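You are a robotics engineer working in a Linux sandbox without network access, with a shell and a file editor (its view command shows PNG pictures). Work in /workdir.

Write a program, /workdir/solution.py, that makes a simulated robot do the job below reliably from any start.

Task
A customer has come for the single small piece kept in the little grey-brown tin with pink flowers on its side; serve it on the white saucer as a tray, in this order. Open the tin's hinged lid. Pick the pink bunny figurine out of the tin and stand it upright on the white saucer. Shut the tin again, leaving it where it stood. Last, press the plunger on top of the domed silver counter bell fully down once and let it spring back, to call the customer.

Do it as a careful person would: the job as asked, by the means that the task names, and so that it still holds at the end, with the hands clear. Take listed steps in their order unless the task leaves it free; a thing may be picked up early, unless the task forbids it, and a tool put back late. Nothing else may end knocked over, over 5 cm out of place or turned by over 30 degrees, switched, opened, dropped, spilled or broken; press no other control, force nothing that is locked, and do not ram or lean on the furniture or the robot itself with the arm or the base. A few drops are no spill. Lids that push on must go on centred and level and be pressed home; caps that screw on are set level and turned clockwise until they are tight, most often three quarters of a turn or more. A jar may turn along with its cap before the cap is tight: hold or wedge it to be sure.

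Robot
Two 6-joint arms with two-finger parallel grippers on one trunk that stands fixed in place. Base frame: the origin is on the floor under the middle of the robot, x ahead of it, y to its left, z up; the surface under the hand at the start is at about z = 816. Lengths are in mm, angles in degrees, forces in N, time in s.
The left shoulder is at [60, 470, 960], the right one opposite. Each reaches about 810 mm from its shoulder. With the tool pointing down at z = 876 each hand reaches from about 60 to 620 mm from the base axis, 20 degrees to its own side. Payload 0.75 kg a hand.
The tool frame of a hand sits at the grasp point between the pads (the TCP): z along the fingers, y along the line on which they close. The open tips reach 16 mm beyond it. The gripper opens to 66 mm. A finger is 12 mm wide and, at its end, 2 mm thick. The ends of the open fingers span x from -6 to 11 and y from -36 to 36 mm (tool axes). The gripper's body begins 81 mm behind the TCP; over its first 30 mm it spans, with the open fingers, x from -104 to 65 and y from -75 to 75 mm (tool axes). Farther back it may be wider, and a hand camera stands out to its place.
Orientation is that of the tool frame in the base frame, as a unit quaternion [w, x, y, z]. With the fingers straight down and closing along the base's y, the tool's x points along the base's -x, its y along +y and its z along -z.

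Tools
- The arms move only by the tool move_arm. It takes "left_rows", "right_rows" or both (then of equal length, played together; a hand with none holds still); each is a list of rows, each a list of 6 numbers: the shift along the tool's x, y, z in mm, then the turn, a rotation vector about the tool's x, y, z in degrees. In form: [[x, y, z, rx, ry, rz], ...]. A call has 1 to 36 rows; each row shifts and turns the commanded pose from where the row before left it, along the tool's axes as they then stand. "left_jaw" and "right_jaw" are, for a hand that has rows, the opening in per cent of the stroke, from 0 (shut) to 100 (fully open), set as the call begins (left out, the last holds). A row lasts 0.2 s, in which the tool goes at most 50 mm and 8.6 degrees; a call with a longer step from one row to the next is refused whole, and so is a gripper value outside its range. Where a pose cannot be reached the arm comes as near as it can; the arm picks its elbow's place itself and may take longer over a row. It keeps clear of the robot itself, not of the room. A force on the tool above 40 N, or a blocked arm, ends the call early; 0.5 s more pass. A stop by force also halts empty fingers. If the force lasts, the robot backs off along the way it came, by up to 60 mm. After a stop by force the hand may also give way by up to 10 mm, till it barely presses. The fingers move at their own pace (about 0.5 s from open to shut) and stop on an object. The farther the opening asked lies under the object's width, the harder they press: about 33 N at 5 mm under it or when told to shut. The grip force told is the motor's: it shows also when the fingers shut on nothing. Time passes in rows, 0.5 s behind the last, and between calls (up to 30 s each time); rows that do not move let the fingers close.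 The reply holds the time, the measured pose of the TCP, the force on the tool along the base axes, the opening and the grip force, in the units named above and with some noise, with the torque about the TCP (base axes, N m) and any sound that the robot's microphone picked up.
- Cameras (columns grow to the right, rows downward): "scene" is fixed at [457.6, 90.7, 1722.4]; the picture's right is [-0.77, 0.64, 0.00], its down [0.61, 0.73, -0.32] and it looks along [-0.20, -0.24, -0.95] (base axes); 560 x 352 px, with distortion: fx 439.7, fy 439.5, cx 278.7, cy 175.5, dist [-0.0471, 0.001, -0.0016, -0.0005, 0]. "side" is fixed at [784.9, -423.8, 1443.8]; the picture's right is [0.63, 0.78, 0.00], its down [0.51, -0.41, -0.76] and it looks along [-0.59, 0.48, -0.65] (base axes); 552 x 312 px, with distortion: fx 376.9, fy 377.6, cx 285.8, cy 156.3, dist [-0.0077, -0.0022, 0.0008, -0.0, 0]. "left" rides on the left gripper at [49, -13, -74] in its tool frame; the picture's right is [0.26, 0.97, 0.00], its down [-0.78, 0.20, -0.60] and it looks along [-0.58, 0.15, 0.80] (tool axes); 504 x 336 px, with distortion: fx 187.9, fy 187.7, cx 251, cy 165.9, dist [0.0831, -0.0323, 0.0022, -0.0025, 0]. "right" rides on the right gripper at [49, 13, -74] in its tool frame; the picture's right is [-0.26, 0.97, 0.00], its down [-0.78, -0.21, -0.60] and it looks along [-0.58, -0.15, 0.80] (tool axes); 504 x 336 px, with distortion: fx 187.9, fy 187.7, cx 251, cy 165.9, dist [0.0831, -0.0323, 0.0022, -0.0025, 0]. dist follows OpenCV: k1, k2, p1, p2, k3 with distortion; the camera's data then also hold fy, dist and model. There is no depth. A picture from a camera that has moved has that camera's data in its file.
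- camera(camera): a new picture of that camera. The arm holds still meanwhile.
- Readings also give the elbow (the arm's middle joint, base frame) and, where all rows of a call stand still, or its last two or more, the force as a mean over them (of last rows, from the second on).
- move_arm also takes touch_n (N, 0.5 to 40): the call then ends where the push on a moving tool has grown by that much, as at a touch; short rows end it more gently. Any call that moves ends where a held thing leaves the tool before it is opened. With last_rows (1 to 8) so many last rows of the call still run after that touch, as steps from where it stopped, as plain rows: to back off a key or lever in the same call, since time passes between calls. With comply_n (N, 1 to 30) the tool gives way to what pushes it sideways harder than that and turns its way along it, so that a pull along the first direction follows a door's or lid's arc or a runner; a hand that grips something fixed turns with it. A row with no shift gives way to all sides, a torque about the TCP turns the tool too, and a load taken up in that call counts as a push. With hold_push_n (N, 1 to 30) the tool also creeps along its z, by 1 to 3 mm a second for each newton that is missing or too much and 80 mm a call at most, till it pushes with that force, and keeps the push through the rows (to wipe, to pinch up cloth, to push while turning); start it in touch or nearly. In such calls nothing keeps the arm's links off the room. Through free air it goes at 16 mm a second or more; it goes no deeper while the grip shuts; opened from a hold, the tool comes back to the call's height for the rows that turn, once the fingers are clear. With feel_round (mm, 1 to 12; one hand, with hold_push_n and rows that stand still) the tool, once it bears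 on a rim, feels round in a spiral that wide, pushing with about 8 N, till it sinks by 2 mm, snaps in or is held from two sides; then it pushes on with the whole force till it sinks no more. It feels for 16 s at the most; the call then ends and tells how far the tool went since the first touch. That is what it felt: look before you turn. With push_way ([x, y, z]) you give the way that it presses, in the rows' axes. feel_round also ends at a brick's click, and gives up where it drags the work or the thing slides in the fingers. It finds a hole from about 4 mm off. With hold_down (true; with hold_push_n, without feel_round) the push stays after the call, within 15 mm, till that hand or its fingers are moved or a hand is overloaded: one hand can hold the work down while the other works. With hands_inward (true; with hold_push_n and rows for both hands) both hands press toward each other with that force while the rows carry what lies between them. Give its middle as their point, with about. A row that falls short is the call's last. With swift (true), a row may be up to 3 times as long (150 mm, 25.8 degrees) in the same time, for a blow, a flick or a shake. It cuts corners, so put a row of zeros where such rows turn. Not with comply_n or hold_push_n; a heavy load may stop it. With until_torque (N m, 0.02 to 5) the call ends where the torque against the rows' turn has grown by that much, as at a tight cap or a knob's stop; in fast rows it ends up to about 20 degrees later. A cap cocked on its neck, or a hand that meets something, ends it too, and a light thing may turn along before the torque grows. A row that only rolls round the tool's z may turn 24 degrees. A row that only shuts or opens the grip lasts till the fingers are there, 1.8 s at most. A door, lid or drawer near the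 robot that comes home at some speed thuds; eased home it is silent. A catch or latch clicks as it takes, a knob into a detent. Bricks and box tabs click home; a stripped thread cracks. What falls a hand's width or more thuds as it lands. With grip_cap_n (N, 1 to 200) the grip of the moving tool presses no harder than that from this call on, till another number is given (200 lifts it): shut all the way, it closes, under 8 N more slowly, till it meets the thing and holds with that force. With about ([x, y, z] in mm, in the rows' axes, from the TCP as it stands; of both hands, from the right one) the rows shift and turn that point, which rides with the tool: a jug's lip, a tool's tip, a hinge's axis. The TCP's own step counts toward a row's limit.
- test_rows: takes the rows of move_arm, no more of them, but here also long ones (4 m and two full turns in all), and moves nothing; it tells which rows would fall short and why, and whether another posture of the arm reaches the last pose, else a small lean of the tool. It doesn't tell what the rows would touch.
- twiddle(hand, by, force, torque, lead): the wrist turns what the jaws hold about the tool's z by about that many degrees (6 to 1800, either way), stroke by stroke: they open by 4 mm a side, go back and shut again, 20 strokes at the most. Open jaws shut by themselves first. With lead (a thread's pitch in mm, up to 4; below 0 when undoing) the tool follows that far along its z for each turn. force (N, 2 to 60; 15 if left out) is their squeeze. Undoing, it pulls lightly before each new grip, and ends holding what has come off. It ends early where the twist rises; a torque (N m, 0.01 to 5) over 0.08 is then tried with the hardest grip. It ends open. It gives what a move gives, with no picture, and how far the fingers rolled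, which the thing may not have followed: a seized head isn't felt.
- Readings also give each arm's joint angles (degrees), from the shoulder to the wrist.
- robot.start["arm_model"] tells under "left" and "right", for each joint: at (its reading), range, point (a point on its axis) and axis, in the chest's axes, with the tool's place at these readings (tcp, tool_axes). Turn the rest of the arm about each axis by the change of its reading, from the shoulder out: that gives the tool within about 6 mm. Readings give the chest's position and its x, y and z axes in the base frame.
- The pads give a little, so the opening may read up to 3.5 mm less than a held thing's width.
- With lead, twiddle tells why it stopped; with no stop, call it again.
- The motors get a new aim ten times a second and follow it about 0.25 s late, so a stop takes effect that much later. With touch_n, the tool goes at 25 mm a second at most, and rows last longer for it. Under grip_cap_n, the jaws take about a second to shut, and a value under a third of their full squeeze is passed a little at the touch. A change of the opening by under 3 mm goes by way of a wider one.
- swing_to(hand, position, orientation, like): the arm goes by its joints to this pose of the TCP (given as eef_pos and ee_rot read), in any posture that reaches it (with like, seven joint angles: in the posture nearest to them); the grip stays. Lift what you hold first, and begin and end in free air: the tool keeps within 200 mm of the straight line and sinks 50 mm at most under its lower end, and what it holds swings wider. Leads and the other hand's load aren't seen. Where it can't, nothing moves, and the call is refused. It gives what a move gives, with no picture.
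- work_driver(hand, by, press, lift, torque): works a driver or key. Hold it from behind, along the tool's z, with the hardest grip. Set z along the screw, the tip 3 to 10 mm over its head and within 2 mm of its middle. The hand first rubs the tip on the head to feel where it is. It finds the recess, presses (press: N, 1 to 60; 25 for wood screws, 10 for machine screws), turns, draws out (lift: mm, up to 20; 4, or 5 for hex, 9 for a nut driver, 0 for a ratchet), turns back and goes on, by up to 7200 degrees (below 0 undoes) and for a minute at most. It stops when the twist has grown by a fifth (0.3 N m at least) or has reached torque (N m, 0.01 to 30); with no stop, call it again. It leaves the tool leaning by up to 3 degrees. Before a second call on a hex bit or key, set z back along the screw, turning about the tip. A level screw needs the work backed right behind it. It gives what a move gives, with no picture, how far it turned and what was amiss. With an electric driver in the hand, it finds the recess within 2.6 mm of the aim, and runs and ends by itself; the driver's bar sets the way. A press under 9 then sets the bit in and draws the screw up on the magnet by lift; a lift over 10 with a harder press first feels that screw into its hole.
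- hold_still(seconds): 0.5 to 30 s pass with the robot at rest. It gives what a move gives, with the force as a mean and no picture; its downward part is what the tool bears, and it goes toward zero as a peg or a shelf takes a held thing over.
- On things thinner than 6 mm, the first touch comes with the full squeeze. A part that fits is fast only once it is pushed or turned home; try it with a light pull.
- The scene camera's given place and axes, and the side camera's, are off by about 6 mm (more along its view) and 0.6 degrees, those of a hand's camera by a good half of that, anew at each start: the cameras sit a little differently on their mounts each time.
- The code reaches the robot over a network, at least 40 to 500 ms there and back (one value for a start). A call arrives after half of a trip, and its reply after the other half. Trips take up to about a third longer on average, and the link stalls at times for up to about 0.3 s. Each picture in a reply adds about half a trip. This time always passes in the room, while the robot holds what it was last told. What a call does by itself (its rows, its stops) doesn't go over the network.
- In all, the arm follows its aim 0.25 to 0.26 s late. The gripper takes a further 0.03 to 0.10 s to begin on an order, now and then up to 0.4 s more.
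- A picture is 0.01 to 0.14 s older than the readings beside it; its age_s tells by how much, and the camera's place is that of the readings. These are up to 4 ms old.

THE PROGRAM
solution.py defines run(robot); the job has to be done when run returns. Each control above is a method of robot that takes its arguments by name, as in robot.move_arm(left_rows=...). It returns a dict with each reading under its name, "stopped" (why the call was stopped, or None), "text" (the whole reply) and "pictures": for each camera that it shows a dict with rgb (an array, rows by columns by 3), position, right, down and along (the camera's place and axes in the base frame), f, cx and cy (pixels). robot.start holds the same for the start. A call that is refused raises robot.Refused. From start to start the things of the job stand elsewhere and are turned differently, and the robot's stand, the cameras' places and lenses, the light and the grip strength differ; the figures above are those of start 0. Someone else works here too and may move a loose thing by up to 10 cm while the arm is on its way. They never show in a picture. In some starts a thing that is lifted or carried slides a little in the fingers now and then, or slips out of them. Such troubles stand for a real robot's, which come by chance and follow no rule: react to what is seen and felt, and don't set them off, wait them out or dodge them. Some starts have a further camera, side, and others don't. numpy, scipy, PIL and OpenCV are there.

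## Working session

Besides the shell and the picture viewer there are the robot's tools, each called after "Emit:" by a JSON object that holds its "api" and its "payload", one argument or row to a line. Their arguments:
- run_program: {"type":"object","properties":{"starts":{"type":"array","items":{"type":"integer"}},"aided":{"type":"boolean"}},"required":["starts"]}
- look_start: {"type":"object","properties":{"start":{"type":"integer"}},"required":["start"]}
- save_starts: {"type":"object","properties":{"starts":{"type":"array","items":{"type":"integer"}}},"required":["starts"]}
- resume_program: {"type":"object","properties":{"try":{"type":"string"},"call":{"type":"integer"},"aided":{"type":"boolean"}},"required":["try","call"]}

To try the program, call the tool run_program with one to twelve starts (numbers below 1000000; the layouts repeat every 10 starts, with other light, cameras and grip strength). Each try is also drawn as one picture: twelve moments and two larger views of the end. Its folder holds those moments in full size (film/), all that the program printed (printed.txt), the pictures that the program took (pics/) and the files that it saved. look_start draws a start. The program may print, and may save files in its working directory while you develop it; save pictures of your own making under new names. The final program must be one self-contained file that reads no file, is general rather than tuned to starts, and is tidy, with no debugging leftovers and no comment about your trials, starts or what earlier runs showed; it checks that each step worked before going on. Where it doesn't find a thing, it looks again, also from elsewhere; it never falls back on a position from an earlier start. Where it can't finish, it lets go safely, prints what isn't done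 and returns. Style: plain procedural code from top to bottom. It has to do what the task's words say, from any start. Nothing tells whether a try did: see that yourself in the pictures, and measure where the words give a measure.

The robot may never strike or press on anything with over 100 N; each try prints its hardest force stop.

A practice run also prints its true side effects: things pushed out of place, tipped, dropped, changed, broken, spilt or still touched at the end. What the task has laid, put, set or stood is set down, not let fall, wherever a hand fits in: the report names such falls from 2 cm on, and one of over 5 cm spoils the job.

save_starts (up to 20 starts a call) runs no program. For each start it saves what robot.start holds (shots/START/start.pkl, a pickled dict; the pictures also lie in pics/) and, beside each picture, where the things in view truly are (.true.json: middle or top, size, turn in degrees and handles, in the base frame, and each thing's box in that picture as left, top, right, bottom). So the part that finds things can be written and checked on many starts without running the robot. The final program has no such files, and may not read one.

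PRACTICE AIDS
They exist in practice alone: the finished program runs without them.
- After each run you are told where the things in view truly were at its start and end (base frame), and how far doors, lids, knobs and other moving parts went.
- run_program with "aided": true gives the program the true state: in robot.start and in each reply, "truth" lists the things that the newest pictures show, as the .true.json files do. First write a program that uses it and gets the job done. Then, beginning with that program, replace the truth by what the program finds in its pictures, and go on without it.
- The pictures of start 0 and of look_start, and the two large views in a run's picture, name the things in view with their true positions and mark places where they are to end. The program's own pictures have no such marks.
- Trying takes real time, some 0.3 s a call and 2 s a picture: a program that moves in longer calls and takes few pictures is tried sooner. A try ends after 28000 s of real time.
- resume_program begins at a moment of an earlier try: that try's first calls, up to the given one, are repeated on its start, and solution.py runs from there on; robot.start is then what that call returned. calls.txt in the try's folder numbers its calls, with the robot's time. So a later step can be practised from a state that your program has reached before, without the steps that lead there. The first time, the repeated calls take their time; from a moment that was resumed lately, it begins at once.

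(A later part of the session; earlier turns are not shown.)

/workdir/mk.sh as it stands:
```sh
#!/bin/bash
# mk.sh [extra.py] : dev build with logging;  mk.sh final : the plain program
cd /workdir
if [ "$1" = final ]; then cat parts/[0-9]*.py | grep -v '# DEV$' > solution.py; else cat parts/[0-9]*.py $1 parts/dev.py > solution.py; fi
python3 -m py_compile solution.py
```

```bash
cd /workdir && sed -n 420,800p solution.py
```

```text
    rgb = cv2.GaussianBlur(np.asarray(picture['rgb'], np.float32), (0, 0), 0.8) + 4
    return {'picture': picture, 'rgb': rgb, 'R': camera_axes(picture), 't': np.array(picture['position'], float),
            'tone': np.dstack([np.log(rgb.mean(2)), np.log(rgb[..., 0] / rgb[..., 2])]),
            'free': np.pad(np.ones(np.array(rgb.shape[:2]) - 6, bool), 3)}


def project(view, local):
    """Pixels of points that are given in the camera's own axes."""
    picture = view['picture']
    k1, k2, p1, p2, k3 = picture.get('dist', np.zeros(5))
    x, y, depth = np.moveaxis(local, -1, 0)
    depth = np.maximum(depth, np.hypot(x, y) / 1.8 + 1e-6)
    x, y = x / depth, y / depth
    r2 = x * x + y * y
    swell = 1 + r2 * (k1 + r2 * (k2 + r2 * k3))
    return np.stack([picture['cx'] + picture['f'] * (x * swell + 2 * p1 * x * y + p2 * (r2 + 2 * x * x)),
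                     picture['cy'] + picture.get('fy', picture['f']) * (y * swell + 2 * p2 * x * y + p1 * (r2 + 2 * y * y))], -1)


def pixels_of(view, points):
    return project(view, (points - view['t']) @ view['R'])


def covered_by(view, pixels):
    """The mask of the picture's part that lies between these pixels."""
    mask = np.zeros(view['free'].shape, np.uint8)
    return cv2.fillConvexPoly(mask, cv2.convexHull(np.rint(pixels).astype(np.int32)), 1)


def pixel_values(image, pixels):
    columns = np.clip(np.rint(pixels[..., 0]).astype(int), 0, image.shape[1] - 1)
    return image[np.clip(np.rint(pixels[..., 1]).astype(int), 0, image.shape[0] - 1), columns]


def showing(points, edges, boxes, eye):
    """Which of the edges at these points stand out as seen from the eye."""
    rays = eye - points
    shows = (rays * edges[:, 3]).sum(-1) * (rays * edges[:, 4]).sum(-1) < 0
    for origin, R, foot, top in boxes:
        start, way = (edges[:, 0] - origin) @ R, rays @ R + 1e-9
        near, far = (np.r_[1 - TIN_HALF, foot + 0.7] - start) / way, (np.r_[TIN_HALF - 1, top - 0.7] - start) / way
        shows &= np.maximum(np.minimum(near, far).max(-1), 0) > np.maximum(near, far).min(-1)
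    return shows


def search(view, thing, poses, radius, step):
    """Tries the poses at the places of a grid round them; gives the best pose and its score from 0 to 1."""
    ticks = np.arange(-(radius // step), radius // step + 1) * step
    shifts = np.array([[x, y, 0] for x in ticks for y in ticks if np.hypot(x, y) <= radius])
    best = (poses[0], 0.0)
    for pose in poses:
        edges, boxes = thing['shape'](pose, view['t'])
        edges = edges[::1 + len(edges) // 90]
        place, edge = np.nonzero(showing(edges[:, 0] + shifts[:, None], edges, boxes, view['t']))
        rays = edges[edge, 0] + shifts[place] - view['t']
        across = np.cross(edges[edge, 1], rays)
        sizes = np.linalg.norm(across, axis=1) + 1e-9
        across *= (np.sign((across * edges[edge, 2]).sum(1)) * thing['margin'] / sizes)[:, None]
        sizes /= np.linalg.norm(rays, axis=1)
        light, dark = (project(view, (rays + way * across) @ view['R']) for way in (1, -1))
        seen = pixel_values(view['free'], light) & pixel_values(view['free'], dark)
        likeness = thing['likeness'](*(pixel_values(view['tone'], light) - pixel_values(view['tone'], dark)).T)
        alike, in_view, whole = (np.bincount(place, sizes * part, len(shifts)) for part in (likeness * seen, seen, 1))
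        scores = alike / np.maximum(in_view, 0.7 * whole + 1)
        if scores.max() > best[1]:
            top = (scores > scores.max() - 0.02) & (np.linalg.norm(shifts - shifts[scores.argmax()], axis=1) < 15)
            best = (pose + np.r_[shifts[top].mean(0), 0, 0, 0, 0], float(scores.max()))
    return best


def nearest_steps(view, pixels, normals, reach):
    """For each pixel, how far along its normal the likeliest step in colour lies, and how clear that is."""
    offsets = np.arange(-2 * reach - 1, 2 * reach + 1.1, 0.25)
    spots = (pixels[:, None] + normals[:, None] * offsets[:, None]).astype(np.float32)
    colours = cv2.remap(view['rgb'], spots, None, cv2.INTER_LINEAR, borderMode=cv2.BORDER_REPLICATE)
    steps, offsets = (colours[:, 8:] - colours[:, :-8]) / colours.mean((1, 2), keepdims=True), offsets[4:-4]
    light, warm = steps.mean(2), 2 * (steps[..., 0] - steps[..., 2])
    strength, rightness = np.hypot(light, warm), np.where(light > warm, 1.0, 0.4)
    best = (rightness * np.minimum(strength, 0.25 + 0.1 * strength) * np.exp(-(offsets / reach) ** 2 / 4)).argmax(1)
    return offsets[best], (rightness * ramp(strength, 0.02, 0.09))[np.arange(len(best)), best]


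def fit_edges(view, scene, start, expected, information):
    """Adjusts the numbers of scene(numbers) -> (edges, boxes, camera axes, camera place) to the picture.

    Gives the numbers, their information matrix, and the share of the edges in view that the picture bears out.
    """
    def shown_at(numbers, use, part=1, amount=0.0):
        edges, _, R, t = scene(numbers)
        return project(view, (edges[use, 0] + amount * edges[use, part] - t) @ R)

    numbers, total, support = np.array(start, float), information, 0.0
    for reach in (7, 7, 4, 4, 2.5, 2.5, 1.5, 1.5):
        edges, boxes, R, t = scene(numbers)
        use = showing(edges[:, 0], edges, boxes, t) & pixel_values(view['free'], project(view, (edges[:, 0] - t) @ R))
        if use.sum() < 15:
            return numbers, information, 0.0
        pixels = shown_at(numbers, use)
        along, lighter = (10 * (shown_at(numbers, use, part, 0.1) - pixels) for part in (1, 2))
        spans = np.linalg.norm(along, axis=1) + 1e-9
        normals = along[:, ::-1] * [1, -1] / spans[:, None]
        normals *= np.sign((normals * lighter).sum(1))[:, None]
        misses, clearness = nearest_steps(view, pixels, normals, reach)
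        slopes = np.column_stack([((shown_at(numbers + 0.01 * way, use) - pixels) * normals).sum(1) * 100
                                  for way in np.eye(len(numbers))])
        sizes, change = np.minimum(spans / 4, 1), np.zeros(len(numbers))
        for tolerance in (0.8, 0.4, 0.3, 0.3):
            weights = sizes * clearness / (1 + ((misses - slopes @ change) / (tolerance * reach)) ** 2) / (0.6 * reach) ** 2
            total = information + slopes.T @ (slopes * weights[:, None])
            change = np.linalg.solve(total, slopes.T @ (weights * misses) + information @ (expected - numbers))
        numbers += change
        support = (sizes * clearness * (np.abs(misses - slopes @ change) < 1.2)).sum() / sizes.sum()
    return numbers, total, float(support)


# ---------------------------------------------------------------- looking with a hand's camera

def finger_corners(gap, side, back):
    """The tip's two corners and the points so far behind them along the finger's edges, in the tool's axes."""
    front, rear = np.array([9.7, gap / 2 + 0.15, 16]), np.array([-0.5, gap / 2, 16])
    corners = [front + back * np.array([0.18, 0.5, -1]), front, rear, rear + back * np.array([-0.37, 0.1, -1])]
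    return np.array(corners) * [1, side, 1]


def calibrate(arm, view):
    """Finds from the fingertips' outline where the camera truly sits on the hand."""
    edges = []
    for side in (1, -1):
        a, b, c, d = finger_corners(arm['gap'], side, 22)
        edges += stretch(a, b, X, spacing=2) + stretch(b, c, Z, spacing=2) + stretch(c, d, -X, spacing=2)
    edges, told = np.array(edges), arm['camera_told']
    fits = [fit_edges(view, lambda place: (edges, [], arm['camera_axes'], place), told + [x, y, 0], told, np.eye(3) / 16)
            for x in (0, -4, 4) for y in (0, -4, 4)]
    place, _, support = max(fits, key=lambda fit: fit[2])
    if support > 0.75:
        arm['camera_place'], arm['calibrated'] = place, True


def hand_camera(arm, offset):
    p, R, _ = forward(arm, arm['q'] + offset)
    return R @ arm['camera_axes'], p + R @ arm['camera_place']


def held_pose(arm):
    return pose_of(arm['p'] + arm['R'] @ arm['load'][0], arm['R'] @ arm['load'][1])


def hand_view(arm):
    """A new picture from the hand, with its fingers and what they hold blanked out."""
    view = arm['view'] = make_view(arm['robot'].camera(camera=arm['name'])['pictures'][arm['name']])
    R = view['R'] @ arm['camera_axes'].T
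    arm['q'] = inverse(arm, view['t'] - R @ arm['camera_told'], R, arm['q'])
    update_pose(arm)
    if not arm['calibrated'] and arm['load'] is None:
        calibrate(arm, view)
    for side in (1, -1):
        knuckle = (np.array([[20, 40, -32], [10, 90, -40]]) + arm['gap'] / 2 * Y) * [1, side, 1]
        points = np.vstack([finger_corners(arm['gap'], side, 20), finger_corners(arm['gap'], side, 40),
                            finger_corners(arm['gap'], side, 70)[3:], knuckle])
        finger = covered_by(view, project(view, (points - arm['camera_place']) @ arm['camera_axes']))
        view['free'] &= cv2.dilate(finger, np.ones((9, 9), np.uint8)) == 0
    view['R'], view['t'] = hand_camera(arm, arm['offset'])
    view['between fingers'] = view['free'].copy()
    if arm['load'] is not None:
        outline = bunny_shape(held_pose(arm), view['t'])[0][:, 0]
        view['free'] &= cv2.dilate(covered_by(view, pixels_of(view, outline)), np.ones((15, 15), np.uint8)) == 0
    return view


def gapes(view, tin):
    """Whether the tin's front is in view and shows a dark gap under the lid."""
    spots = np.array([[point_of(tin, [-TIN_HALF[0], y, z]) for y in range(-40, 41, 5)] for z in TIN_RIM + np.arange(-6, 7)])
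    light = np.median(pixel_values(view['tone'], pixels_of(view, spots))[..., 0], 1)
    return seen_from(tin, view['t'])[0] < -70 and light.min() < light[0] - 0.45


def fit_thing(arm, view, thing, pose, spread):
    """Fits the thing's pose and the arm's joint offsets to a picture; gives the pose, the offsets, their covariance, the support."""
    shape = model_at(thing, pose[6])['shape']
    information = np.diag(np.r_[np.zeros(6), 1 / np.array(spread) ** 2])
    information[:6, :6] = arm['information']
    expected = np.r_[arm['offset'], pose[:2], TABLE, 0, 0, pose[5:]]
    numbers, total, support = fit_edges(view, lambda n: (*shape(n[6:], view['t']), *hand_camera(arm, n[:6])),
                                        np.r_[arm['offset'], pose], expected, information)
    surprise = (numbers - expected) @ information @ (numbers - expected)
    support -= 0.01 * max(0, surprise - 12) + 0.02 * max(0, -3 - numbers[12], numbers[12] - 103)
    R, t = hand_camera(arm, numbers[:6])
    if thing is TIN and numbers[12] <= LID_SHUT and gapes(dict(view, R=R, t=t), numbers[6:]):
        support -= 0.25
    return numbers[6:], numbers[:6], np.linalg.inv(total)[:6, :6], support


def locate(arm, view, thing, pose, widely=False, resting=True):
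    """The thing's pose in this view, sought near the given pose or also farther round; None if it is not there."""
    spread = (15, 15, 0.7, 0.3, 0.3, 10 if widely else 1.5) if resting else (15, 15, 5, 5, 5, 10)

    def fits_from(start):
        held = fit_thing(arm, view, thing, start, (*spread, 0.2))
        return [held] + [fit_thing(arm, view, thing, s, (*spread, 8)) for s in (start, held[0]) if start[6] > LID_SHUT]

    def merit(fit):
        return fit[3] - 0.0005 * abs(fit[0][6] - pose[6]) - 0.0003 * length(fit[0][:2] - pose[:2])

    best = max(fits_from(pose), key=merit)
    lids = (0, 8, 20, 35, 55, 75, 98) if thing is TIN and widely else (pose[6],)
    for enough, radius, step, turns in ((0.96, 24, 4, (-6, 0, 6)), (0.85, 140, 6, range(-45, 46, 15)))[:1 + widely]:
        for lid in lids if best[3] < enough else ():
            poses = [np.r_[pose[:2], TABLE, 0, 0, pose[5] + t, lid] for t in (turns if thing is TIN and widely else [0])]
            best = max([best] + fits_from(search(view, model_at(thing, lid), poses, radius, step)[0]), key=merit)
    found, offset, covariance, support = best
    if support < 0.7:
        return None
    arm['offset'], arm['information'] = offset, np.linalg.inv(covariance + 0.1 ** 2 * np.eye(6))
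    update_pose(arm)
    view['R'], view['t'] = hand_camera(arm, offset)
    return found


# ---------------------------------------------------------------- getting to the things
# The world is a dict of the robot, its arms, and the pose at which each thing was last seen.

SAFE_HEIGHT = TABLE + 160
LOOKOUTS = [np.array([x, y, TABLE, 0, 0, 0, 0.0]) for x in (400, 530) for y in (0, -190, 190, -370, 370)]


def on_thing(pose, point, R, held):
    """The tool's pose that has axes R and its point `held` at `point`, both given in the thing's axes."""
    origin, axes = frame(pose)
    return origin + axes @ (point - R @ held), axes @ R


def free_gap(arm):
    return STROKE if arm['load'] is None else None


def rise(arm):
    if arm['p'][2] < SAFE_HEIGHT - 20:
        go(arm, *leaned(arm, np.r_[arm['p'][:2], SAFE_HEIGHT], arm['R']), speed=15)


def park(arm):
    place = np.array([270, 480 * arm['side'], TABLE + 240])
    if arm['load'] is None and length(arm['p'] - place) > 40:
        rise(arm)
        go(arm, place, DOWN, gap=STROKE)


def park_both(world):
    for arm in world['arms']:
        park(arm)


def take_turn(world, arm):
    """Gets the other arm out of this one's way."""
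    for other in world['arms']:
        if other is not arm:
            park(other)
    return arm


def choose(world, task, leans, poses, at_hand):
    """The arm that reaches poses(arm, lean) with the least lean, and that lean; the arm that is at hand is favoured."""
    choices = sorted(((lean, arm) for lean in leans for arm in world['arms']), key=lambda c: c[0] - 8 * (c[1] is at_hand))
    for reach in (REACH, (REACH + FULL_REACH) / 2, FULL_REACH):
        for lean, arm in choices:
            if all(reaches(arm, *pose, reach) for pose in poses(arm, lean)):
                return arm, lean
    raise Trouble(f'no arm reaches {task}')


def nearer_arm(world, pose):
    return world['arms'][0 if pose[1] > -20 else 1]


def holder(world):
    return next((arm for arm in world['arms'] if arm['load'] is not None), None)


def view_from(arm, point, heading=0.0):
    """A view of this point from above and in front."""
    rise(arm)
    go(arm, *leaned(arm, point, turn(Z, heading) @ pitched(22), np.array([10, 0, 125])), gap=free_gap(arm))
    return hand_view(arm)


def fixed_views(world):
    park_both(world)
    for camera in ('scene', 'side'):
        if camera in world['robot'].start['pictures']:
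            yield make_view(world['robot'].camera(camera=camera)['pictures'][camera])


def survey(view, thing, lid=0.0):
    """The likeliest pose of the thing in a view of the whole counter."""
    rough, fine = (range(-90, 90, 15), range(-12, 13, 4)) if thing is TIN else ([0], [0])
    thing = model_at(thing, lid)
    pose, _ = search(view, thing, [np.array([450, 0, TABLE, 0, 0, t, lid]) for t in rough], 460, thing['margin'] * 1.2)
    return search(view, thing, [pose + [0, 0, 0, 0, 0, t, 0] for t in fine], 10, 2)[0]


def bare_counter(world, view):
    """The mask of what has the colour of the counter round the tin."""
    around = np.array([world['tin'][:3] + r * turn(Z, angle) @ X for angle in range(0, 360, 10) for r in (70, 90, 110)])
    tone = np.median(pixel_values(view['tone'], pixels_of(view, around)), 0)
    return np.all(np.abs(view['tone'] - tone) < [0.25, 0.06], axis=2) & view['free']


def clutter_in(world, view):
    """The mask of the things on the counter, but for the tin and the saucer."""
    bare, speck = bare_counter(world, view).astype(np.uint8), np.ones((5, 5), np.uint8)
    outlines, _ = cv2.findContours(cv2.morphologyEx(bare, cv2.MORPH_OPEN, speck), cv2.RETR_EXTERNAL, cv2.CHAIN_APPROX_SIMPLE)
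    clutter = covered_by(view, max(outlines, key=cv2.contourArea, default=np.zeros((1, 2)))) & (1 - bare)
    for thing in (TIN, SAUCER):
        outline = pixels_of(view, thing['shape'](world[thing['name']], view['t'])[0][:, 0])
        clutter &= 1 - cv2.dilate(covered_by(view, outline), speck, iterations=3)
    return cv2.dilate(cv2.morphologyEx(clutter, cv2.MORPH_OPEN, speck), speck) > 0


def guesses(world, thing):
    last = world[thing['name']]
    yield last
    for view in fixed_views(world):
        yield survey(view, thing, last[6])
    for lookout in LOOKOUTS:
        yield np.r_[lookout[:6], last[6]]


def find(world, thing, arm=None):
    """Seeks a thing with a hand's camera: where it was, where the fixed cameras suggest, then all over the counter.

    Gives the arm, whose newest view has the thing in the middle.
    """
    for guess in guesses(world, thing):
        looking = take_turn(world, arm or nearer_arm(world, guess))
        for _ in range(3):
            if not can_view(looking, guess):
                break
            view = view_from(looking, guess[:3] + 40 * Z, np.clip(guess[5], -40, 40))
            pose = locate(looking, view, thing, guess, widely=True)
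            if pose is None:
                break
            if length(pose[:2] - guess[:2]) < 30:
                world[thing['name']] = pose
                return looking
            guess = pose
    raise Impasse(f"the {thing['name']} is not to be found")


def find_tin_for(world, plan):
    """Finds the tin with the arm that plan(world, arm at hand) -> (arm, lean) picks for it; gives the arm and its lean."""
    try:
        arm = plan(world, None)[0]
    except Trouble:
        arm = None
    arm = find(world, TIN, arm)
    planned = plan(world, arm)[0]
    return plan(world, arm if planned is arm else find(world, TIN, planned))


def can_view(arm, pose):
    return 150 < length(pose[:2] - arm['points'][1][:2]) < FULL_REACH + HAND_LENGTH and pose[0] > 150


def look(world, arm, thing, within=15):
    """Looks again at a thing that the hand is about to work on, and notes its pose."""
    before = world[thing['name']]
    pose = locate(arm, hand_view(arm), thing, before)
    if pose is None:
        raise Trouble(f"the {thing['name']} is not where it was")
    world[thing['name']] = pose
    if length(pose[:2] - before[:2]) > within:
        raise Trouble(f"the {thing['name']} has been moved")
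    return pose


# ---------------------------------------------------------------- the lid

def round_hinge(point, degrees):
    return HINGE + turn(Y, degrees) @ (point - HINGE)
```

```bash
cd /workdir && sed -n 800,1110p solution.py
```

```text
def astride(arm, lean):
    """The fingers closing across the tin, the hand leaning over the tin's end that is nearer to the arm."""
    return turn(X, -lean * arm['side']) @ turn(Z, -90 * arm['side']) @ DOWN


def pinch_pose(arm, tin, lean, lid, back=0.0):
    point = np.array([0, 25 * arm['side'], TIN_RIM + 4 + back]) - back * 0.5 * astride(arm, lean)[:, 2]
    return on_thing(tin, round_hinge(point, lid), turn(Y, lid) @ astride(arm, lean), TIP_FRONT)


def lift_angle(lean):
    return max(30, 42 - 0.7 * (lean - 40))


def plan_pinch(world, at_hand):
    def poses(arm, lean):
        return [pinch_pose(arm, world['tin'], lean, *stage) for stage in ((0, 55), (lift_angle(lean), 22))]

    return choose(world, 'the lid', range(40, 63, 2), poses, at_hand)


def lift_lid(world, arm, lean):
    """Pinches the lid and lifts it far enough for a finger to get under its edge."""
    tin, angle = world['tin'], lift_angle(lean)
    for back, speed, within in ((55, 30, 25), (18, 12, 12), (4, 6, 8)):
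        go(arm, *pinch_pose(arm, tin, lean, tin[6], back), speed, gap=STROKE)
        tin = look(world, arm, TIN, within)
    go(arm, *pinch_pose(arm, tin, lean, tin[6]), 6, within=1.5)
    grip(arm, 12)
    if not 35 < arm['gap'] < 45:
        raise Trouble('the fingers missed the lid')
    first = [pinch_pose(arm, tin, lean, lid) for lid in np.linspace(tin[6], tin[6] + 12, 9)]
    lead(arm, first[1:])
    lifted = locate(arm, hand_view(arm), TIN, tin + [0, 0, 0, 0, 0, 0, 12], resting=False)
    if lifted is None or length(lifted[3:5]) > 6:
        lead(arm, first[::-1])
        raise Trouble('the tin came up with its lid')
    lead(arm, [pinch_pose(arm, tin, lean, lid) for lid in np.linspace(tin[6] + 12, angle, 16)[1:]])
    world['tin'] = np.r_[tin[:6], angle]
    let_go(arm, 58)
    go(arm, *pinch_pose(arm, tin, lean, angle, 22), 10)


def push_pose(tin, lid, clear=0.0):
    edge = round_hinge(np.array([-TIN_HALF[0], 0, TIN_RIM + 0.7]), lid)
    return on_thing(tin, edge + clear * np.array([-0.85, 0, 0.3]), pitched(45), FINGER_BACK)


def push_lid_open(world, arm):
    """Swings the lid back with the backs of the fingers under its front edge."""
    go(arm, *push_pose(world['tin'], world['tin'][6], 50), gap=46)
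    tin = look(world, arm, TIN)
    go(arm, *push_pose(tin, tin[6], 10), 8, within=2.5)
    lead(arm, [push_pose(tin, lid) for lid in np.linspace(tin[6], 97, 24)])
    world['tin'] = np.r_[tin[:6], 96]
    go(arm, *push_pose(tin, 97, 35), 10)


def open_tin(world):
    arm, lean = find_tin_for(world, plan_pinch)
    if world['tin'][6] > LID_OPEN:
        return True
    if world['tin'][6] > LID_AJAR:
        push_lid_open(world, arm)
    else:
        lift_lid(world, arm, lean)
    return False


def shut_pose(arm, tin, lean, lid, up=0.0):
    """The tip of the far finger on the lid's top; beyond a right angle it stands off behind the lid.

    It slides toward the hinge as the lid comes down, so that its friction does not drag the tin along.
    """
    on_lid = np.array([np.interp(lid, (30, 90), (-6.5, -13.5)), 0, TIN_TOP])
    point = round_hinge(on_lid, min(lid, 90)) + 0.65 * max(0, lid - 90) * X + up * Z
    return on_thing(tin, point - 25 * X, astride(arm, lean), TIP_FRONT)


def plan_shutting(world, at_hand):
    return choose(world, 'behind the lid', range(36, 63, 2), lambda arm, lean: [shut_pose(arm, world['tin'], lean, 130, 45)], at_hand)


def shut_tin(world):
    arm, lean = find_tin_for(world, plan_shutting)
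    if world['tin'][6] <= LID_SHUT:
        return True
    behind = world['tin'][6] + 30
    go(arm, *shut_pose(arm, world['tin'], lean, behind, 45), gap=50)
    tin = look(world, arm, TIN, 20)
    go(arm, *shut_pose(arm, tin, lean, behind), 8, within=3)
    lead(arm, [shut_pose(arm, tin, lean, lid) for lid in np.r_[np.arange(behind, 12, -4), np.arange(12, -6, -1.2)]])
    world['tin'] = np.r_[tin[:6], 0]
    go(arm, *shut_pose(arm, tin, lean, 0, 35), 10)
    return False


# ---------------------------------------------------------------- seeing the bunny

def ground(world, point):
    """The height of what lies under this point: the saucer or the counter."""
    return TABLE + np.interp(length(point[:2] - world['saucer'][:2]), SAUCER_RADII, SAUCER_HEIGHTS)


def over_tin(world, point):
    return bool(np.all(np.abs(seen_from(world['tin'], point)[:2]) < TIN_HALF + 4))


def upright(pose):
    return length(pose[3:5]) < 20


def fit_bunny(view, model, starts, spread):
    """The best fit from any of these poses, and its support."""
    information, fits = np.diag(1 / np.array(spread, float) ** 2), []
    for start in starts:
        numbers, _, support = fit_edges(view, lambda n: (*model['shape'](n, view['t']), view['R'], view['t']),
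                                        start[:6], start[:6], information)
        surprise = (numbers - start[:6]) @ information @ (numbers - start[:6])
        fits.append((np.r_[numbers, 0], support - 0.01 * max(0, surprise - 8)))
    return max(fits, key=lambda fit: fit[1])


def likeliest(view, model, poses, radius, step, count):
    return [pose for pose, _ in sorted((search(view, model, [p], radius, step) for p in poses), key=lambda r: -r[1])[:count]]


def bunny_in_tin(world, view):
    """The pose of the bunny if it stands in the tin."""
    tin, (a, b) = world['tin'], TIN_HALF - TIN_WALL - 1
    mouth = np.array([point_of(tin, [x, y, TIN_RIM]) for x in (-a, a) for y in (-b, b)])
    view = dict(view, free=view['free'] & (covered_by(view, pixels_of(view, mouth)) > 0))
    poses = [np.r_[point_of(tin, [2, y, TIN_FLOOR]), 0, 0, tin[5] + t, 0] for y in range(-30, 31, 6) for t in (-40, 0, 40)]
    pose, support = fit_bunny(view, BUNNY_IN_TIN, likeliest(view, BUNNY_IN_TIN, poses, 4, 2, 3), (3, 3, 1, 2, 2, 20))
    return pose if support > 0.65 else None


def peach_spots(world, view):
    """The patches near the tin or the saucer that have the bunny's colour and about its size, the likeliest first."""
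    colour = np.dstack([-np.diff(np.log(view['rgb']), axis=2), view['tone'][..., 0]])
    colour -= np.median(colour[view['free']], 0)
    likeness = np.linalg.norm((colour - BUNNY_COLOUR) / [0.09, 0.09, 0.5], axis=2)
    body = np.array([point_of(world['tin'], [x, y, z]) for x in (-21, 21) for y in (-54, 54) for z in (0, TIN_RIM)])
    mask = (likeness < 1) & view['free'] & (covered_by(view, pixels_of(view, body)) == 0)
    mask = cv2.morphologyEx(mask.astype(np.uint8), cv2.MORPH_OPEN, np.ones((3, 3), np.uint8))
    count, labels, stats, middles = cv2.connectedComponentsWithStats(mask)
    picture, spots = view['picture'], []
    for label in range(1, count):
        ray = view['R'] @ np.r_[(middles[label] - [picture['cx'], picture['cy']]) / picture['f'], 1]
        depth = (TABLE + 20 - view['t'][2]) / min(ray[2], -1e-3)
        place, area = view['t'] + depth * ray, stats[label, 4] * (depth / picture['f']) ** 2
        if 300 < area < 4000 and min(length((place - world[name][:3])[:2]) for name in ('tin', 'saucer')) < 250:
            spots.append((likeness[labels == label].mean() + 0.3 * abs(np.log(area / 1100)), place))
    return [place for _, place in sorted(spots, key=lambda spot: spot[0])]


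def bunny_again(view, pose):
    """The bunny's pose in a further view, and its support."""
    starts = [pose] + likeliest(view, BUNNY, [pose], 16, 2, 1)
    return fit_bunny(view, BUNNY, starts, (6, 6, 2.5, 2, 2, 20) if upright(pose) else (8, 8, 3, 12, 12, 25))


def bunny_readings(world, view, place):
    """The poses, standing or lying, in which the bunny may be seen on the line of sight to this place."""
    def resting(R, height):
        middle = view['t'] + (place - view['t']) * (ground(world, place) + height - view['t'][2]) / (place - view['t'])[2]
        return pose_of(middle - R @ BUNNY_MIDDLE, R)

    poses = likeliest(view, BUNNY, [resting(turn(Z, heading), BUNNY_MIDDLE[2]) for heading in range(0, 360, 20)], 10, 2, 4)
    for quarter in range(0, 360, 90):
        lying = [turn(Z, quarter + heading) @ turn(Y, 90) @ turn(Z, roll) for heading in range(0, 90, 15) for roll in range(0, 360, 45)]
        poses += likeliest(view, BUNNY, [resting(R, 13) for R in lying], 10, 2, 3)
    return [pose for pose, support in (bunny_again(view, pose) for pose in poses) if support > 0.7]


def overlap(view, pose):
    """How well the bunny's silhouette in this pose agrees with the warm-coloured patch there, from 0 to 1."""
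    rims = pixels_of(view, bunny_shape(pose, view['t'])[0][:, 0]).reshape(len(BUNNY_PARTS), -1, 2)
    inside = np.any([covered_by(view, rim) for rim in rims], 0) & view['free']
    around = (cv2.dilate(inside.astype(np.uint8), np.ones((19, 19), np.uint8)) > 0) & view['free'] & ~inside
    if not (inside.any() and around.any()):
        return 0.0
    warmth = view['tone'][..., 1]
    warm = warmth > (np.median(warmth[inside]) + np.median(warmth[around])) / 2
    return (warm & inside).sum() / (inside.sum() + (warm & around).sum())


def best_reading(readings, views):
    """The bunny's pose that fits both views best; in one alone, standing and lying or head and foot may look alike."""
    best, most = None, 0.0
    for reading in readings:
        fits = [bunny_again(view, reading) for view in views]
        merit = sum(overlap(view, pose) + 0.3 * support for view, (pose, support) in zip(views, fits))
        if merit > most and min(support for _, support in fits) > 0.72:
            best, most = fits[-1][0], merit
    return best


def with_saucer(world, arm, view, place):
    """The view, set right by the saucer if that is near the place."""
    if length(place[:2] - world['saucer'][:2]) < 130:
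        saucer = locate(arm, view, SAUCER, world['saucer'], widely=True)
        world['saucer'] = world['saucer'] if saucer is None else saucer
    return view


def bunny_near(world, arm, place):
    """The bunny's pose if it is near this place."""
    def view_at(point, heading):
        return with_saucer(world, arm, view_from(arm, np.r_[point[:2], TABLE + 30], heading), point)

    first = view_at(place, 0)
    for spot in sorted(peach_spots(world, first), key=lambda spot: length(spot - place))[:3]:
        readings = bunny_readings(world, first, spot) if length((spot - place)[:2]) < 200 and can_view(arm, spot) else []
        if readings:
            second = view_at(spot, -45 * arm['side'])
            readings += bunny_readings(world, second, point_of(readings[-1], BUNNY_MIDDLE))
            pose = best_reading(readings, (first, second))
            if pose is not None:
                return pose
    return None


def bunny_places(world):
    """Where to look for the bunny: where it was last, in the tin, where the fixed cameras suggest, all over the counter."""
    if world['bunny'] is not None:
        yield point_of(world['bunny'], BUNNY_MIDDLE)
    yield world['tin'][:3]
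    for view in fixed_views(world):
        yield from peach_spots(world, view)[:3]
    for lookout in [world['saucer'], *LOOKOUTS]:
        yield lookout[:3]


def find_bunny(world):
    """Gives the arm that has found the bunny and has it in view."""
    for place in bunny_places(world):
        if over_tin(world, place):
            arm, _ = find_tin_for(world, plan_tin_grasp)
            pose = bunny_in_tin(world, arm['view'])
        else:
            arm = take_turn(world, world['arms'][0 if place[1] > 60 else 1])
            pose = bunny_near(world, arm, place) if can_view(arm, place) else None
        if pose is not None:
            world['bunny'] = pose
            return arm
    raise Impasse('the bunny does not stand in the tin, and is not to be seen on the counter or the saucer')


# ---------------------------------------------------------------- picking up the bunny

GRASP_GAP = 48
ROOMY, TIGHT = 9, 5         # clearances of the hand


def note_load(arm, bunny):
    origin, R = frame(bunny)
    arm['load'] = arm['R'].T @ (origin - arm['p']), arm['R'].T @ R


def take_hold(world, arm):
    grip(arm, 20)
    if not 18 < arm['gap'] < 39:
        raise Trouble('the fingers missed the bunny')
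    note_load(arm, world['bunny'])
    world['set down'] = False


def tin_grasp(arm, tin, aside, height, roll):
    """The fingertips in or over the tin, clear of its front wall and of the open lid."""
    return on_thing(tin, np.array([6.5, aside, height]), turn(X, -roll * arm['side']) @ pitched(15), TIP_MIDDLE)


def plan_tin_grasp(world, at_hand):
    """The arm that is to reach into the tin, if possible one that also reaches the saucer, and its roll."""
    def poses(arm, roll):
        return [tin_grasp(arm, world['tin'], 0, 32, roll)]

    for arm in world['arms']:
        for roll in range(14 if arm is at_hand else 12):
            if reaches_saucer(world, arm) and reaches(arm, *poses(arm, roll)[0]):
                return arm, roll
    return choose(world, 'into the tin', range(16), poses, at_hand)


def pick_from_tin(world, arm, roll):
    def above(height):
        return tin_grasp(arm, world['tin'], aside, height, np.interp(height, (32, top), (roll, top_roll)))

    aside, top = seen_from(world['tin'], world['bunny'][:3])[1], 2 * TIN_RIM - 8
    top_roll = next((more for more in range(roll, 35) if reaches(arm, *tin_grasp(arm, world['tin'], aside, top, more), EASY_REACH + 5)), 35)
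    go(arm, *above(TIN_RIM + 28), gap=46)
    look(world, arm, TIN)
    bunny = bunny_in_tin(world, arm['view'])
    if bunny is None:
        raise Trouble('the bunny does not stand in the tin')
    in_tin = seen_from(world['tin'], bunny[:3])
    aside, room = in_tin[1], TIN_HALF[1] - TIN_WALL - abs(in_tin[1])
    gap = np.clip(2 * (room - 20), 41, 46)
    depth = np.clip((room - gap / 2 - 4) / np.tan(np.radians(26.5 + roll)) - gap / 2 * np.radians(roll), 18, 32)
    go(arm, *above(TIN_RIM + 8), 6, within=2, gap=gap)
    look(world, arm, TIN, 5)
    world['bunny'] = np.r_[point_of(world['tin'], in_tin), bunny[3:]]
    go(arm, *above(TIN_RIM - depth), 5, within=2.5)
    take_hold(world, arm)
    lead(arm, [above(height) for height in np.arange(TIN_RIM - depth + 1, 2 * TIN_RIM - depth + 24, 3.5)])


def finger_points(p, R, gap, backs):
    return np.vstack([finger_corners(gap, side, back) for side in (1, -1) for back in backs]) @ R.T + p
```

```bash
cd /workdir && sed -n 1110,1460p solution.py; cat parts/dev.py; grep -n '# DEV$' parts/*.py
```

```text
    return np.vstack([finger_corners(gap, side, back) for side in (1, -1) for back in backs]) @ R.T + p


def clearance(world, p, R, gap):
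    """How far the hand in this pose stays from the tin and the bell, and its body from the counter.

    The height of the other things is not known, so room counts as tight where the body hangs low over one of them.
    """
    body = np.array([[x, y, z] for x in np.linspace(-104, 65, 8) for y in np.linspace(-75, 75, 7) for z in (-81, -111)]) @ R.T + p
    points, overview = np.vstack([body, finger_points(p, R, gap + 4, (20, 45, 70))]), world['overview']
    to_tin = np.abs(seen_from(world['tin'], points) - [9, 0, 0]) - [30, TIN_HALF[1], 102]
    to_bell = np.maximum(np.linalg.norm((points - world['bell'][:3])[:, :2], axis=1) - 44, points[:, 2] - TABLE - PLUNGER_TOP)
    tight = np.any(pixel_values(overview['clutter'], pixels_of(overview, body)) & (body[:, 2] < TABLE + 88))
    return min(to_tin.max(1).min(), to_bell.min(), body[:, 2].min() - TABLE - 10, TIGHT if tight else np.inf)


def headroom(world, p, R):
    """How high the open fingers are over the saucer or the counter."""
    return min(point[2] - ground(world, point) for point in finger_points(p, R, GRASP_GAP + 2, (5, 10, 15)))


def grasps(world, bunny):
    """The tool's poses for taking the bunny from the counter or the saucer, the better ones first.

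    It is held by its ears if they are at its sides, else by its head; if it lies, from the head's end, so as to stand it up.
    """
    origin, axes = frame(bunny)
    if upright(bunny):
        heading = (bunny[5] + 90) % 180 - 90
        for pitch, roll in ((15, 0), (30, 0), (0, 0), (15, 12), (15, -12), (42, 0), (30, 12), (30, -12), (-15, 0)):
            for flip in (0, 180):
                R = turn(Z, heading + flip) @ turn(X, roll) @ pitched(pitch)
                yield origin + 28 * Z - R @ (TIP_MIDDLE - 4 * Z), R
    else:
        hold = point_of(bunny, BUNNY_EARS if abs(axes[2, 1]) < 0.55 else BUNNY_HEAD)
        heading, dip = np.degrees(np.arctan2(axes[1, 2], axes[0, 2])), np.clip(length(bunny[3:5]) - 90, 0, 9)
        for aside in (0, 25, -25):
            for pitch, flip in ((-30 - dip, 0), (45 + 0.7 * dip, 180), (0, 0), (0, 180), (15, 0), (-15, 180), (30, 0)):
                R = turn(Z, heading + flip + aside) @ pitched(pitch)
                p = hold - R @ TIP_MIDDLE
                yield p + R[:, 2] / -R[2, 2] * np.clip(headroom(world, p, R) - 1, 3, 8), R


def can_grasp(world, arm, p, R, room):
    return reaches(arm, p, R) and reaches(arm, p + 50 * Z, R, FULL_REACH) and clearance(world, p, R, GRASP_GAP) >= room


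def plan_grasp(world):
    """The arm that is to take the bunny from the counter or the saucer, and the number of its grasp."""
    for room, least_headroom in ((ROOMY, 0), (0, 0), (0, -10)):
        for arm in sorted(world['arms'], key=lambda arm: length(arm['points'][1] - world['saucer'][:3])):
            for number, (p, R) in enumerate(grasps(world, world['bunny'])):
                if can_grasp(world, arm, p, R, room) and headroom(world, p, R) > least_headroom:
                    return arm, number
    raise Trouble('no arm can get at the bunny')


def pick_from_counter(world, arm, number):
    rise(arm)
    p, R = list(grasps(world, world['bunny']))[number]
    go(arm, *leaned(arm, np.r_[p[:2], SAFE_HEIGHT], R), gap=GRASP_GAP)
    for up in (48, 30):
        go(arm, p + up * Z, R, 12, within=3)
        bunny, support = bunny_again(with_saucer(world, arm, hand_view(arm), p), world['bunny'])
        if support < 0.75:
            raise Trouble('the bunny is not as it was')
        world['bunny'] = bunny
        p, R = min(grasps(world, bunny), key=lambda grasp: length(turn_vector(grasp[1] @ R.T)))
    go(arm, p, R, 6, within=2.5)
    take_hold(world, arm)
    go(arm, p + 35 * Z, R, 8)


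# ---------------------------------------------------------------- setting down the bunny

def set_down_pose(load, place, R):
    """The tool's pose with axes R in which the bunny rests at this place, on its foot if it is upright."""
    axes = R @ load[1]
    middle = np.zeros(3) if axes[2, 2] > 0.9 else axes @ BUNNY_MIDDLE - 13 * Z
    return place - middle - R @ load[0], R


def plan_set_down(world, arm, place):
    """The tool's axes for standing the bunny at this place, else for laying it there so that it can be grasped better."""
    load = arm['load']
    righted = righting(arm['R'] @ load[1]) @ arm['R']
    heading = np.degrees(np.arctan2(righted[0, 1], righted[1, 1]))
    for standing, room in ((True, ROOMY), (True, TIGHT), (False, ROOMY), (False, TIGHT)):
        for change in sorted(range(-180, 180, 15), key=abs):
            p, R = set_down_pose(load, place, turn(Z, heading + change) @ righted if standing else turn(Z, change) @ arm['R'])
            if can_grasp(world, arm, p, R, room):
                laid = pose_of(p + R @ load[0], R @ load[1])
                if standing or all(can_grasp(world, arm, *grasp, room) for grasp in list(grasps(world, laid))[:2]):
                    return R
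    raise Trouble('the hand cannot get to where the bunny is to go')


def saucer_well(world):
    return world['saucer'][:3] + SAUCER_HEIGHTS[0] * Z


def reaches_saucer(world, arm):
    return reaches(arm, saucer_well(world) + 75 * Z, pitched(15))


def bare_spot(world):
    """A bare place on the counter at which one hand can leave the bunny for the other."""
    view = next(fixed_views(world))
    xs, ys = np.arange(240, 620, 5), np.arange(-250, 250, 5)
    grid = np.array([[[x, y, TABLE] for y in ys] for x in xs])
    away = np.linalg.norm((grid - world['tin'][:3])[..., :2], axis=2)
    bare = pixel_values(bare_counter(world, view), pixels_of(view, grid)) & (away > 55)
    room = 5 * cv2.distanceTransform(np.pad(bare, 1).astype(np.uint8), cv2.DIST_L2, 5)[1:-1, 1:-1]
    for index in np.argsort(0.1 * away - np.minimum(room, 55), axis=None):
        place = grid.reshape(-1, 3)[index]
        if room.flat[index] > 30 and all(reaches(arm, place + 80 * Z, pitched(15)) for arm in world['arms']):
            return place
    raise Trouble('there is no bare place on the counter that both arms reach')


def carry(world, arm, place, R):
    """Takes the bunny to just above this place, low but clear of the tin and the bell."""
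    def foot():
        return held_pose(arm)[:3]

    p, R = set_down_pose(arm['load'], place + 28 * Z, R)
    if over_tin(world, foot()):
        aside = seen_from(world['tin'], place)[1]
        way_out = point_of(world['tin'], [-10, np.sign(aside) * 100, 0] if abs(aside) > 100 else [-65, aside / 2, 0])
        go(arm, *leaned(arm, arm['p'] + (way_out - foot()) * [1, 1, 0], arm['R']), 15)
    way = [(arm['p'] + share * (p - arm['p']), arm['R'] if share < 0.5 else R) for share in np.linspace(0.2, 0.8, 7)]
    if min(clearance(world, *pose, 40) for pose in way) < TIGHT or length(turn_vector(R @ arm['R'].T)) > 100:
        rise(arm)
        go(arm, *leaned(arm, np.r_[p[:2], SAFE_HEIGHT], R), 22)
    go(arm, p, R, 15)


def see_load(arm, view):
    """Notes how the bunny now sits in the fingers."""
    pose, view = held_pose(arm), dict(view, free=view['between fingers'])
    starts = [pose - [0, 0, sunk, 0, 0, 0, 0] for sunk in (0, 5, 10)]
    starts += likeliest(view, BUNNY, starts, 6, 2, 1)
    pose, support = fit_bunny(view, BUNNY, starts, (3, 3, 4, 8, 8, 12))
    if support > 0.75:
        note_load(arm, pose)


def release_bunny(world, arm):
    world['bunny'], world['set down'] = held_pose(arm), True
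    let_go(arm, GRASP_GAP + 4)
    go(arm, *leaned(arm, arm['p'] + 45 * Z - 8 * arm['R'][:, 2], arm['R']), 8)


def set_down(world, arm, spot):
    """Puts the bunny in the middle of the saucer, or on the spot if one is given."""
    def plan():
        place = saucer_well(world) if spot is None else spot
        return place, plan_set_down(world, arm, place)

    facing_saucer = spot is None and plan()[1][2, 2] < -0.7
    if spot is None and not facing_saucer:
        find(world, SAUCER, arm)
    carry(world, arm, *plan())
    for up in (14, 5) if facing_saucer else (18, 12):
        if facing_saucer:
            look(world, arm, SAUCER, 30)
        see_load(arm, arm['view'] if facing_saucer else hand_view(arm))
        place, R = plan()
        go(arm, *set_down_pose(arm['load'], place + up * Z, R), 6, within=4)
    if not feel_down(arm, 30):
        raise Trouble('the bunny does not come to rest')
    release_bunny(world, arm)


def served(world):
    """Whether the bunny stands in the middle of the saucer, and got there by being set down rather than by a fall."""
    return world['set down'] and upright(world['bunny']) and length((world['bunny'] - world['saucer'])[:2]) < 18


def serve_bunny(world):
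    arm = holder(world)
    if arm is not None:
        find(world, SAUCER, arm)
        spot = None if reaches_saucer(world, arm) else bare_spot(world)
    else:
        looking = find_bunny(world)
        if served(world):
            return True
        in_tin = over_tin(world, world['bunny'][:3])
        arm, way = plan_tin_grasp(world, looking) if in_tin else plan_grasp(world)
        spot = None if reaches_saucer(world, arm) else bare_spot(world)
        if in_tin and (arm is not looking or spot is not None):
            find(world, TIN, arm)
    try:
        if arm['load'] is None:
            (pick_from_tin if in_tin else pick_from_counter)(world, take_turn(world, arm), way)
        set_down(world, arm, spot)
    finally:
        if arm['gap'] < 15:
            world['bunny'] = pose_of(arm['p'] - BUNNY_MIDDLE, np.eye(3))
    return False


# ---------------------------------------------------------------- the bell

def ring_bell(world):
    """Presses the plunger; once the bell has sounded it is not pressed again, whatever goes wrong after that."""
    if world['rung']:
        return True
    arm = find(world, BELL)
    R = leaned(arm, world['bell'][:3] + (PLUNGER_TOP + 50) * Z, DOWN, TIP_MIDDLE)[1]
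    for up, speed in ((40, 20), (14, 10)):
        go(arm, world['bell'][:3] + (PLUNGER_TOP + up) * Z - R @ TIP_MIDDLE, R, speed, gap=3)
        look(world, arm, BELL)
    top = world['bell'][:3] + PLUNGER_TOP * Z - R @ TIP_MIDDLE
    go(arm, top + 7 * Z, R, 4, within=1.5)
    arm['clicked'] = False
    try:
        go(arm, top - (PLUNGER_TRAVEL + 4) * Z, R, 4)
        world['rung'] = feel_down(arm, 6) and abs(top[2] - arm['p'][2] - PLUNGER_TRAVEL) < 3
    finally:
        world['rung'] |= arm['clicked']
    go(arm, top + 35 * Z, R, 10)
    if not world['rung']:
        raise Trouble('the plunger did not go down')
    return True


# ---------------------------------------------------------------- the job
# Each step looks how things stand and does what is next; it gives True once it finds its part of the job done.

STEPS = ((open_tin, 'opening the tin'), (serve_bunny, 'standing the bunny on the saucer'),
         (shut_tin, 'shutting the tin'), (ring_bell, 'ringing the bell'))


def back_off(world):
    """Frees the hands that do not carry the bunny from whatever they are at, and lifts them clear."""
    for arm in world['arms']:
        if arm['load'] is None:
            let_go(arm, np.clip(arm['gap'] + 14 * (arm['squeeze'] > 3), 0, STROKE))
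            if arm['p'][2] < SAFE_HEIGHT - 20:
                go(arm, *leaned(arm, arm['p'] - 40 * arm['R'][:, 2], arm['R']), 8)
                rise(arm)


def attempt(world, action):
    try:
        action(world)
    except (Trouble, world['robot'].Refused) as trouble:
        print(f'Trouble: {trouble}.')


def persist(world, step):
    """Goes on with a step till it is done, cannot be done, or has gone wrong too often; tells whether it is done."""
    troubles = 0
    for _ in range(20):
        try:
            if step(world):
                return True
        except (Trouble, world['robot'].Refused) as trouble:
            print(f'Trouble: {trouble}.')
            attempt(world, back_off)
            troubles += 1
            if troubles == 8 or isinstance(trouble, Impasse):
                break
    return False


def leave_bunny_on_counter(world):
    set_down(world, holder(world), bare_spot(world))


def leave_bunny_here(world):
    arm = holder(world)
    feel_down(arm, arm['p'][2] - TABLE)
    release_bunny(world, arm)


def run(robot):
    world = {'robot': robot, 'arms': [make_arm(robot, 'left'), make_arm(robot, 'right')],
             'bunny': None, 'set down': False, 'rung': False}
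    view = next(fixed_views(world))
    for thing in (TIN, SAUCER, BELL):
        world[thing['name']] = survey(view, thing)
    world['overview'] = dict(view, clutter=clutter_in(world, view))
    for number, (step, _) in enumerate(STEPS):
        if not persist(world, step):
            print('Not done:', ', '.join(words for _, words in STEPS[number:]) + '.')
            break
    for action in (leave_bunny_on_counter, leave_bunny_here):
        if holder(world) is not None:
            attempt(world, action)
    attempt(world, park_both)

import pickle, builtins, traceback
LOG = open('log.txt', 'w')
def print(*a):
    builtins.print(*a, file=LOG, flush=True)
    if str(a[0]).startswith(('Trouble', 'Not done')): builtins.print(str(CALLS[0]), ' '.join(map(str, a))[:150])
np.set_printoptions(suppress=True, precision=1, linewidth=200)
CALLS = [0]
class Logged:
    def __init__(s, robot):
        s.robot = robot; s.start = robot.start; s.Refused = robot.Refused; s.T = {}; s.n = 0
    def camera(s, camera):
        r = s.robot.camera(camera=camera); s.n += 1; CALLS[0] = s.n
        for t in r.get('truth', []): s.T[t['name']] = t
        t = s.T; f = lambda k: '%d,%d,%d' % tuple(t[k]['centre']) + ('' if k in ('saucer', 'counter bell') else '/%s/%s' % (t[k].get('yaw'), t[k].get('tilt'))) if k in t else None
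        print(s.n, 'PIC', camera, *(('lid', t.get('floral tin lid', {}).get('now'), 'tin', f('floral tin'), 'bunny', f('pink bunny figurine'), 'saucer', f('saucer'), 'bell', f('counter bell'), t.get('bell plunger', {}).get('now')) if t else ()))
        return r
    def move_arm(s, **k):
        r = s.robot.move_arm(**k); s.n += 1; CALLS[0] = s.n; h = 'left' if 'left_rows' in k else 'right'
        extra = [l for l in r['text'].split('\n') if not any(l.startswith(x) for x in ('time', 'left_', 'right_', 'chest', 'left joints', 'right joints', 'stopped'))]
        print(s.n, h[0], 't%.0f' % r['time'], len(k[h+'_rows']), np.array(r[h+'_eef_pos']), 'F', np.array(r[h+'_ft_force']).round(), 'gap', r[h+'_finger_gap'], r[h+'_gripper_force'], r['stopped'] or '', extra or '')
        return r
    def __getattr__(s, k): return getattr(s.robot, k)
_hand_view = hand_view
VIEWS = []
def hand_view(arm):
    v = _hand_view(arm); VIEWS.append({'n': arm['robot'].n, 'arm': {k: np.copy(x) if isinstance(x, np.ndarray) else x for k, x in arm.items() if k not in ('robot', 'view')}, 'picture': v['picture'], 'free': v['free'], 'truth': dict(arm['robot'].T), 'fits': [], 'world': {k: x for k, x in WORLD[0].items() if k not in ('robot', 'arms', 'overview')}}); return v
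WORLD = [{}]
_persist = persist
def persist(world, step):
    WORLD[0] = world; return _persist(world, step)
_locate = locate
def locate(arm, view, thing, pose, *a, **k):
    p = _locate(arm, view, thing, pose, *a, **k); VIEWS[-1]['fits'].append((thing['name'], None, pose, p, view['R'], view['t'], k)); return p
_fit_bunny = fit_bunny
def fit_bunny(view, model, starts, spread):
    r = _fit_bunny(view, model, starts, spread); VIEWS[-1]['fits'].append(('bunny', False, r[0], r[0] if r[1] > .75 else None, view['R'], view['t'], r[1])); return r
_follow = follow
def follow(arm, poses, gap, rest, **k):
    q0 = arm['q'].copy(); r = _follow(arm, poses, gap, rest, **k)
    if len(poses): print('      miss', arm['p'] - poses[-1][0], 'joints', (arm['q'] - arm['goal']), 'moved', arm['q'] - q0)
    return r
_run = run
def run(robot):
    try: _run(Logged(robot))
    finally: pickle.dump(VIEWS, open('views.pkl', 'wb'))
parts/10_motion.py:138:    arm['goal'] = q  # DEV
parts/25_look.py:97:    print('   seen', thing['name'], np.round(found, 1), 'support %.2f' % support, 'offset', np.round(offset, 1))  # DEV
parts/50_bunny.py:40:    print('   bunny in tin', np.round(pose, 1), 'support %.2f' % support)  # DEV
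parts/50_bunny.py:102:    print('   both', best, 'merit %.2f' % most)  # DEV
parts/50_bunny.py:212:    hand_view(arm)  # DEV
parts/50_bunny.py:214:    hand_view(arm)  # DEV
parts/50_bunny.py:283:        print('   again', np.round(bunny, 1), 'support %.2f' % support, 'grasp', number)  # DEV
parts/50_bunny.py:289:    hand_view(arm)  # DEV
parts/50_bunny.py:291:    hand_view(arm)  # DEV
parts/50_bunny.py:365:    print('   held', np.round(held_pose(arm), 1), '->', np.round(pose, 1), 'support %.2f' % support)  # DEV
parts/50_bunny.py:394:    hand_view(arm)  # DEV
parts/60_bell.py:16:    hand_view(arm)  # DEV
parts/60_bell.py:21:        print('pressed', (top - arm['p']).round(1), world['rung'], arm['clicked'])  # DEV
parts/60_bell.py:24:    hand_view(arm)  # DEV
parts/60_bell.py:89:        print('==', step.__name__)  # DEV
```

```bash
cd /workdir && ./mk.sh && grep -c "drop" solution.py
```

```text
0
```

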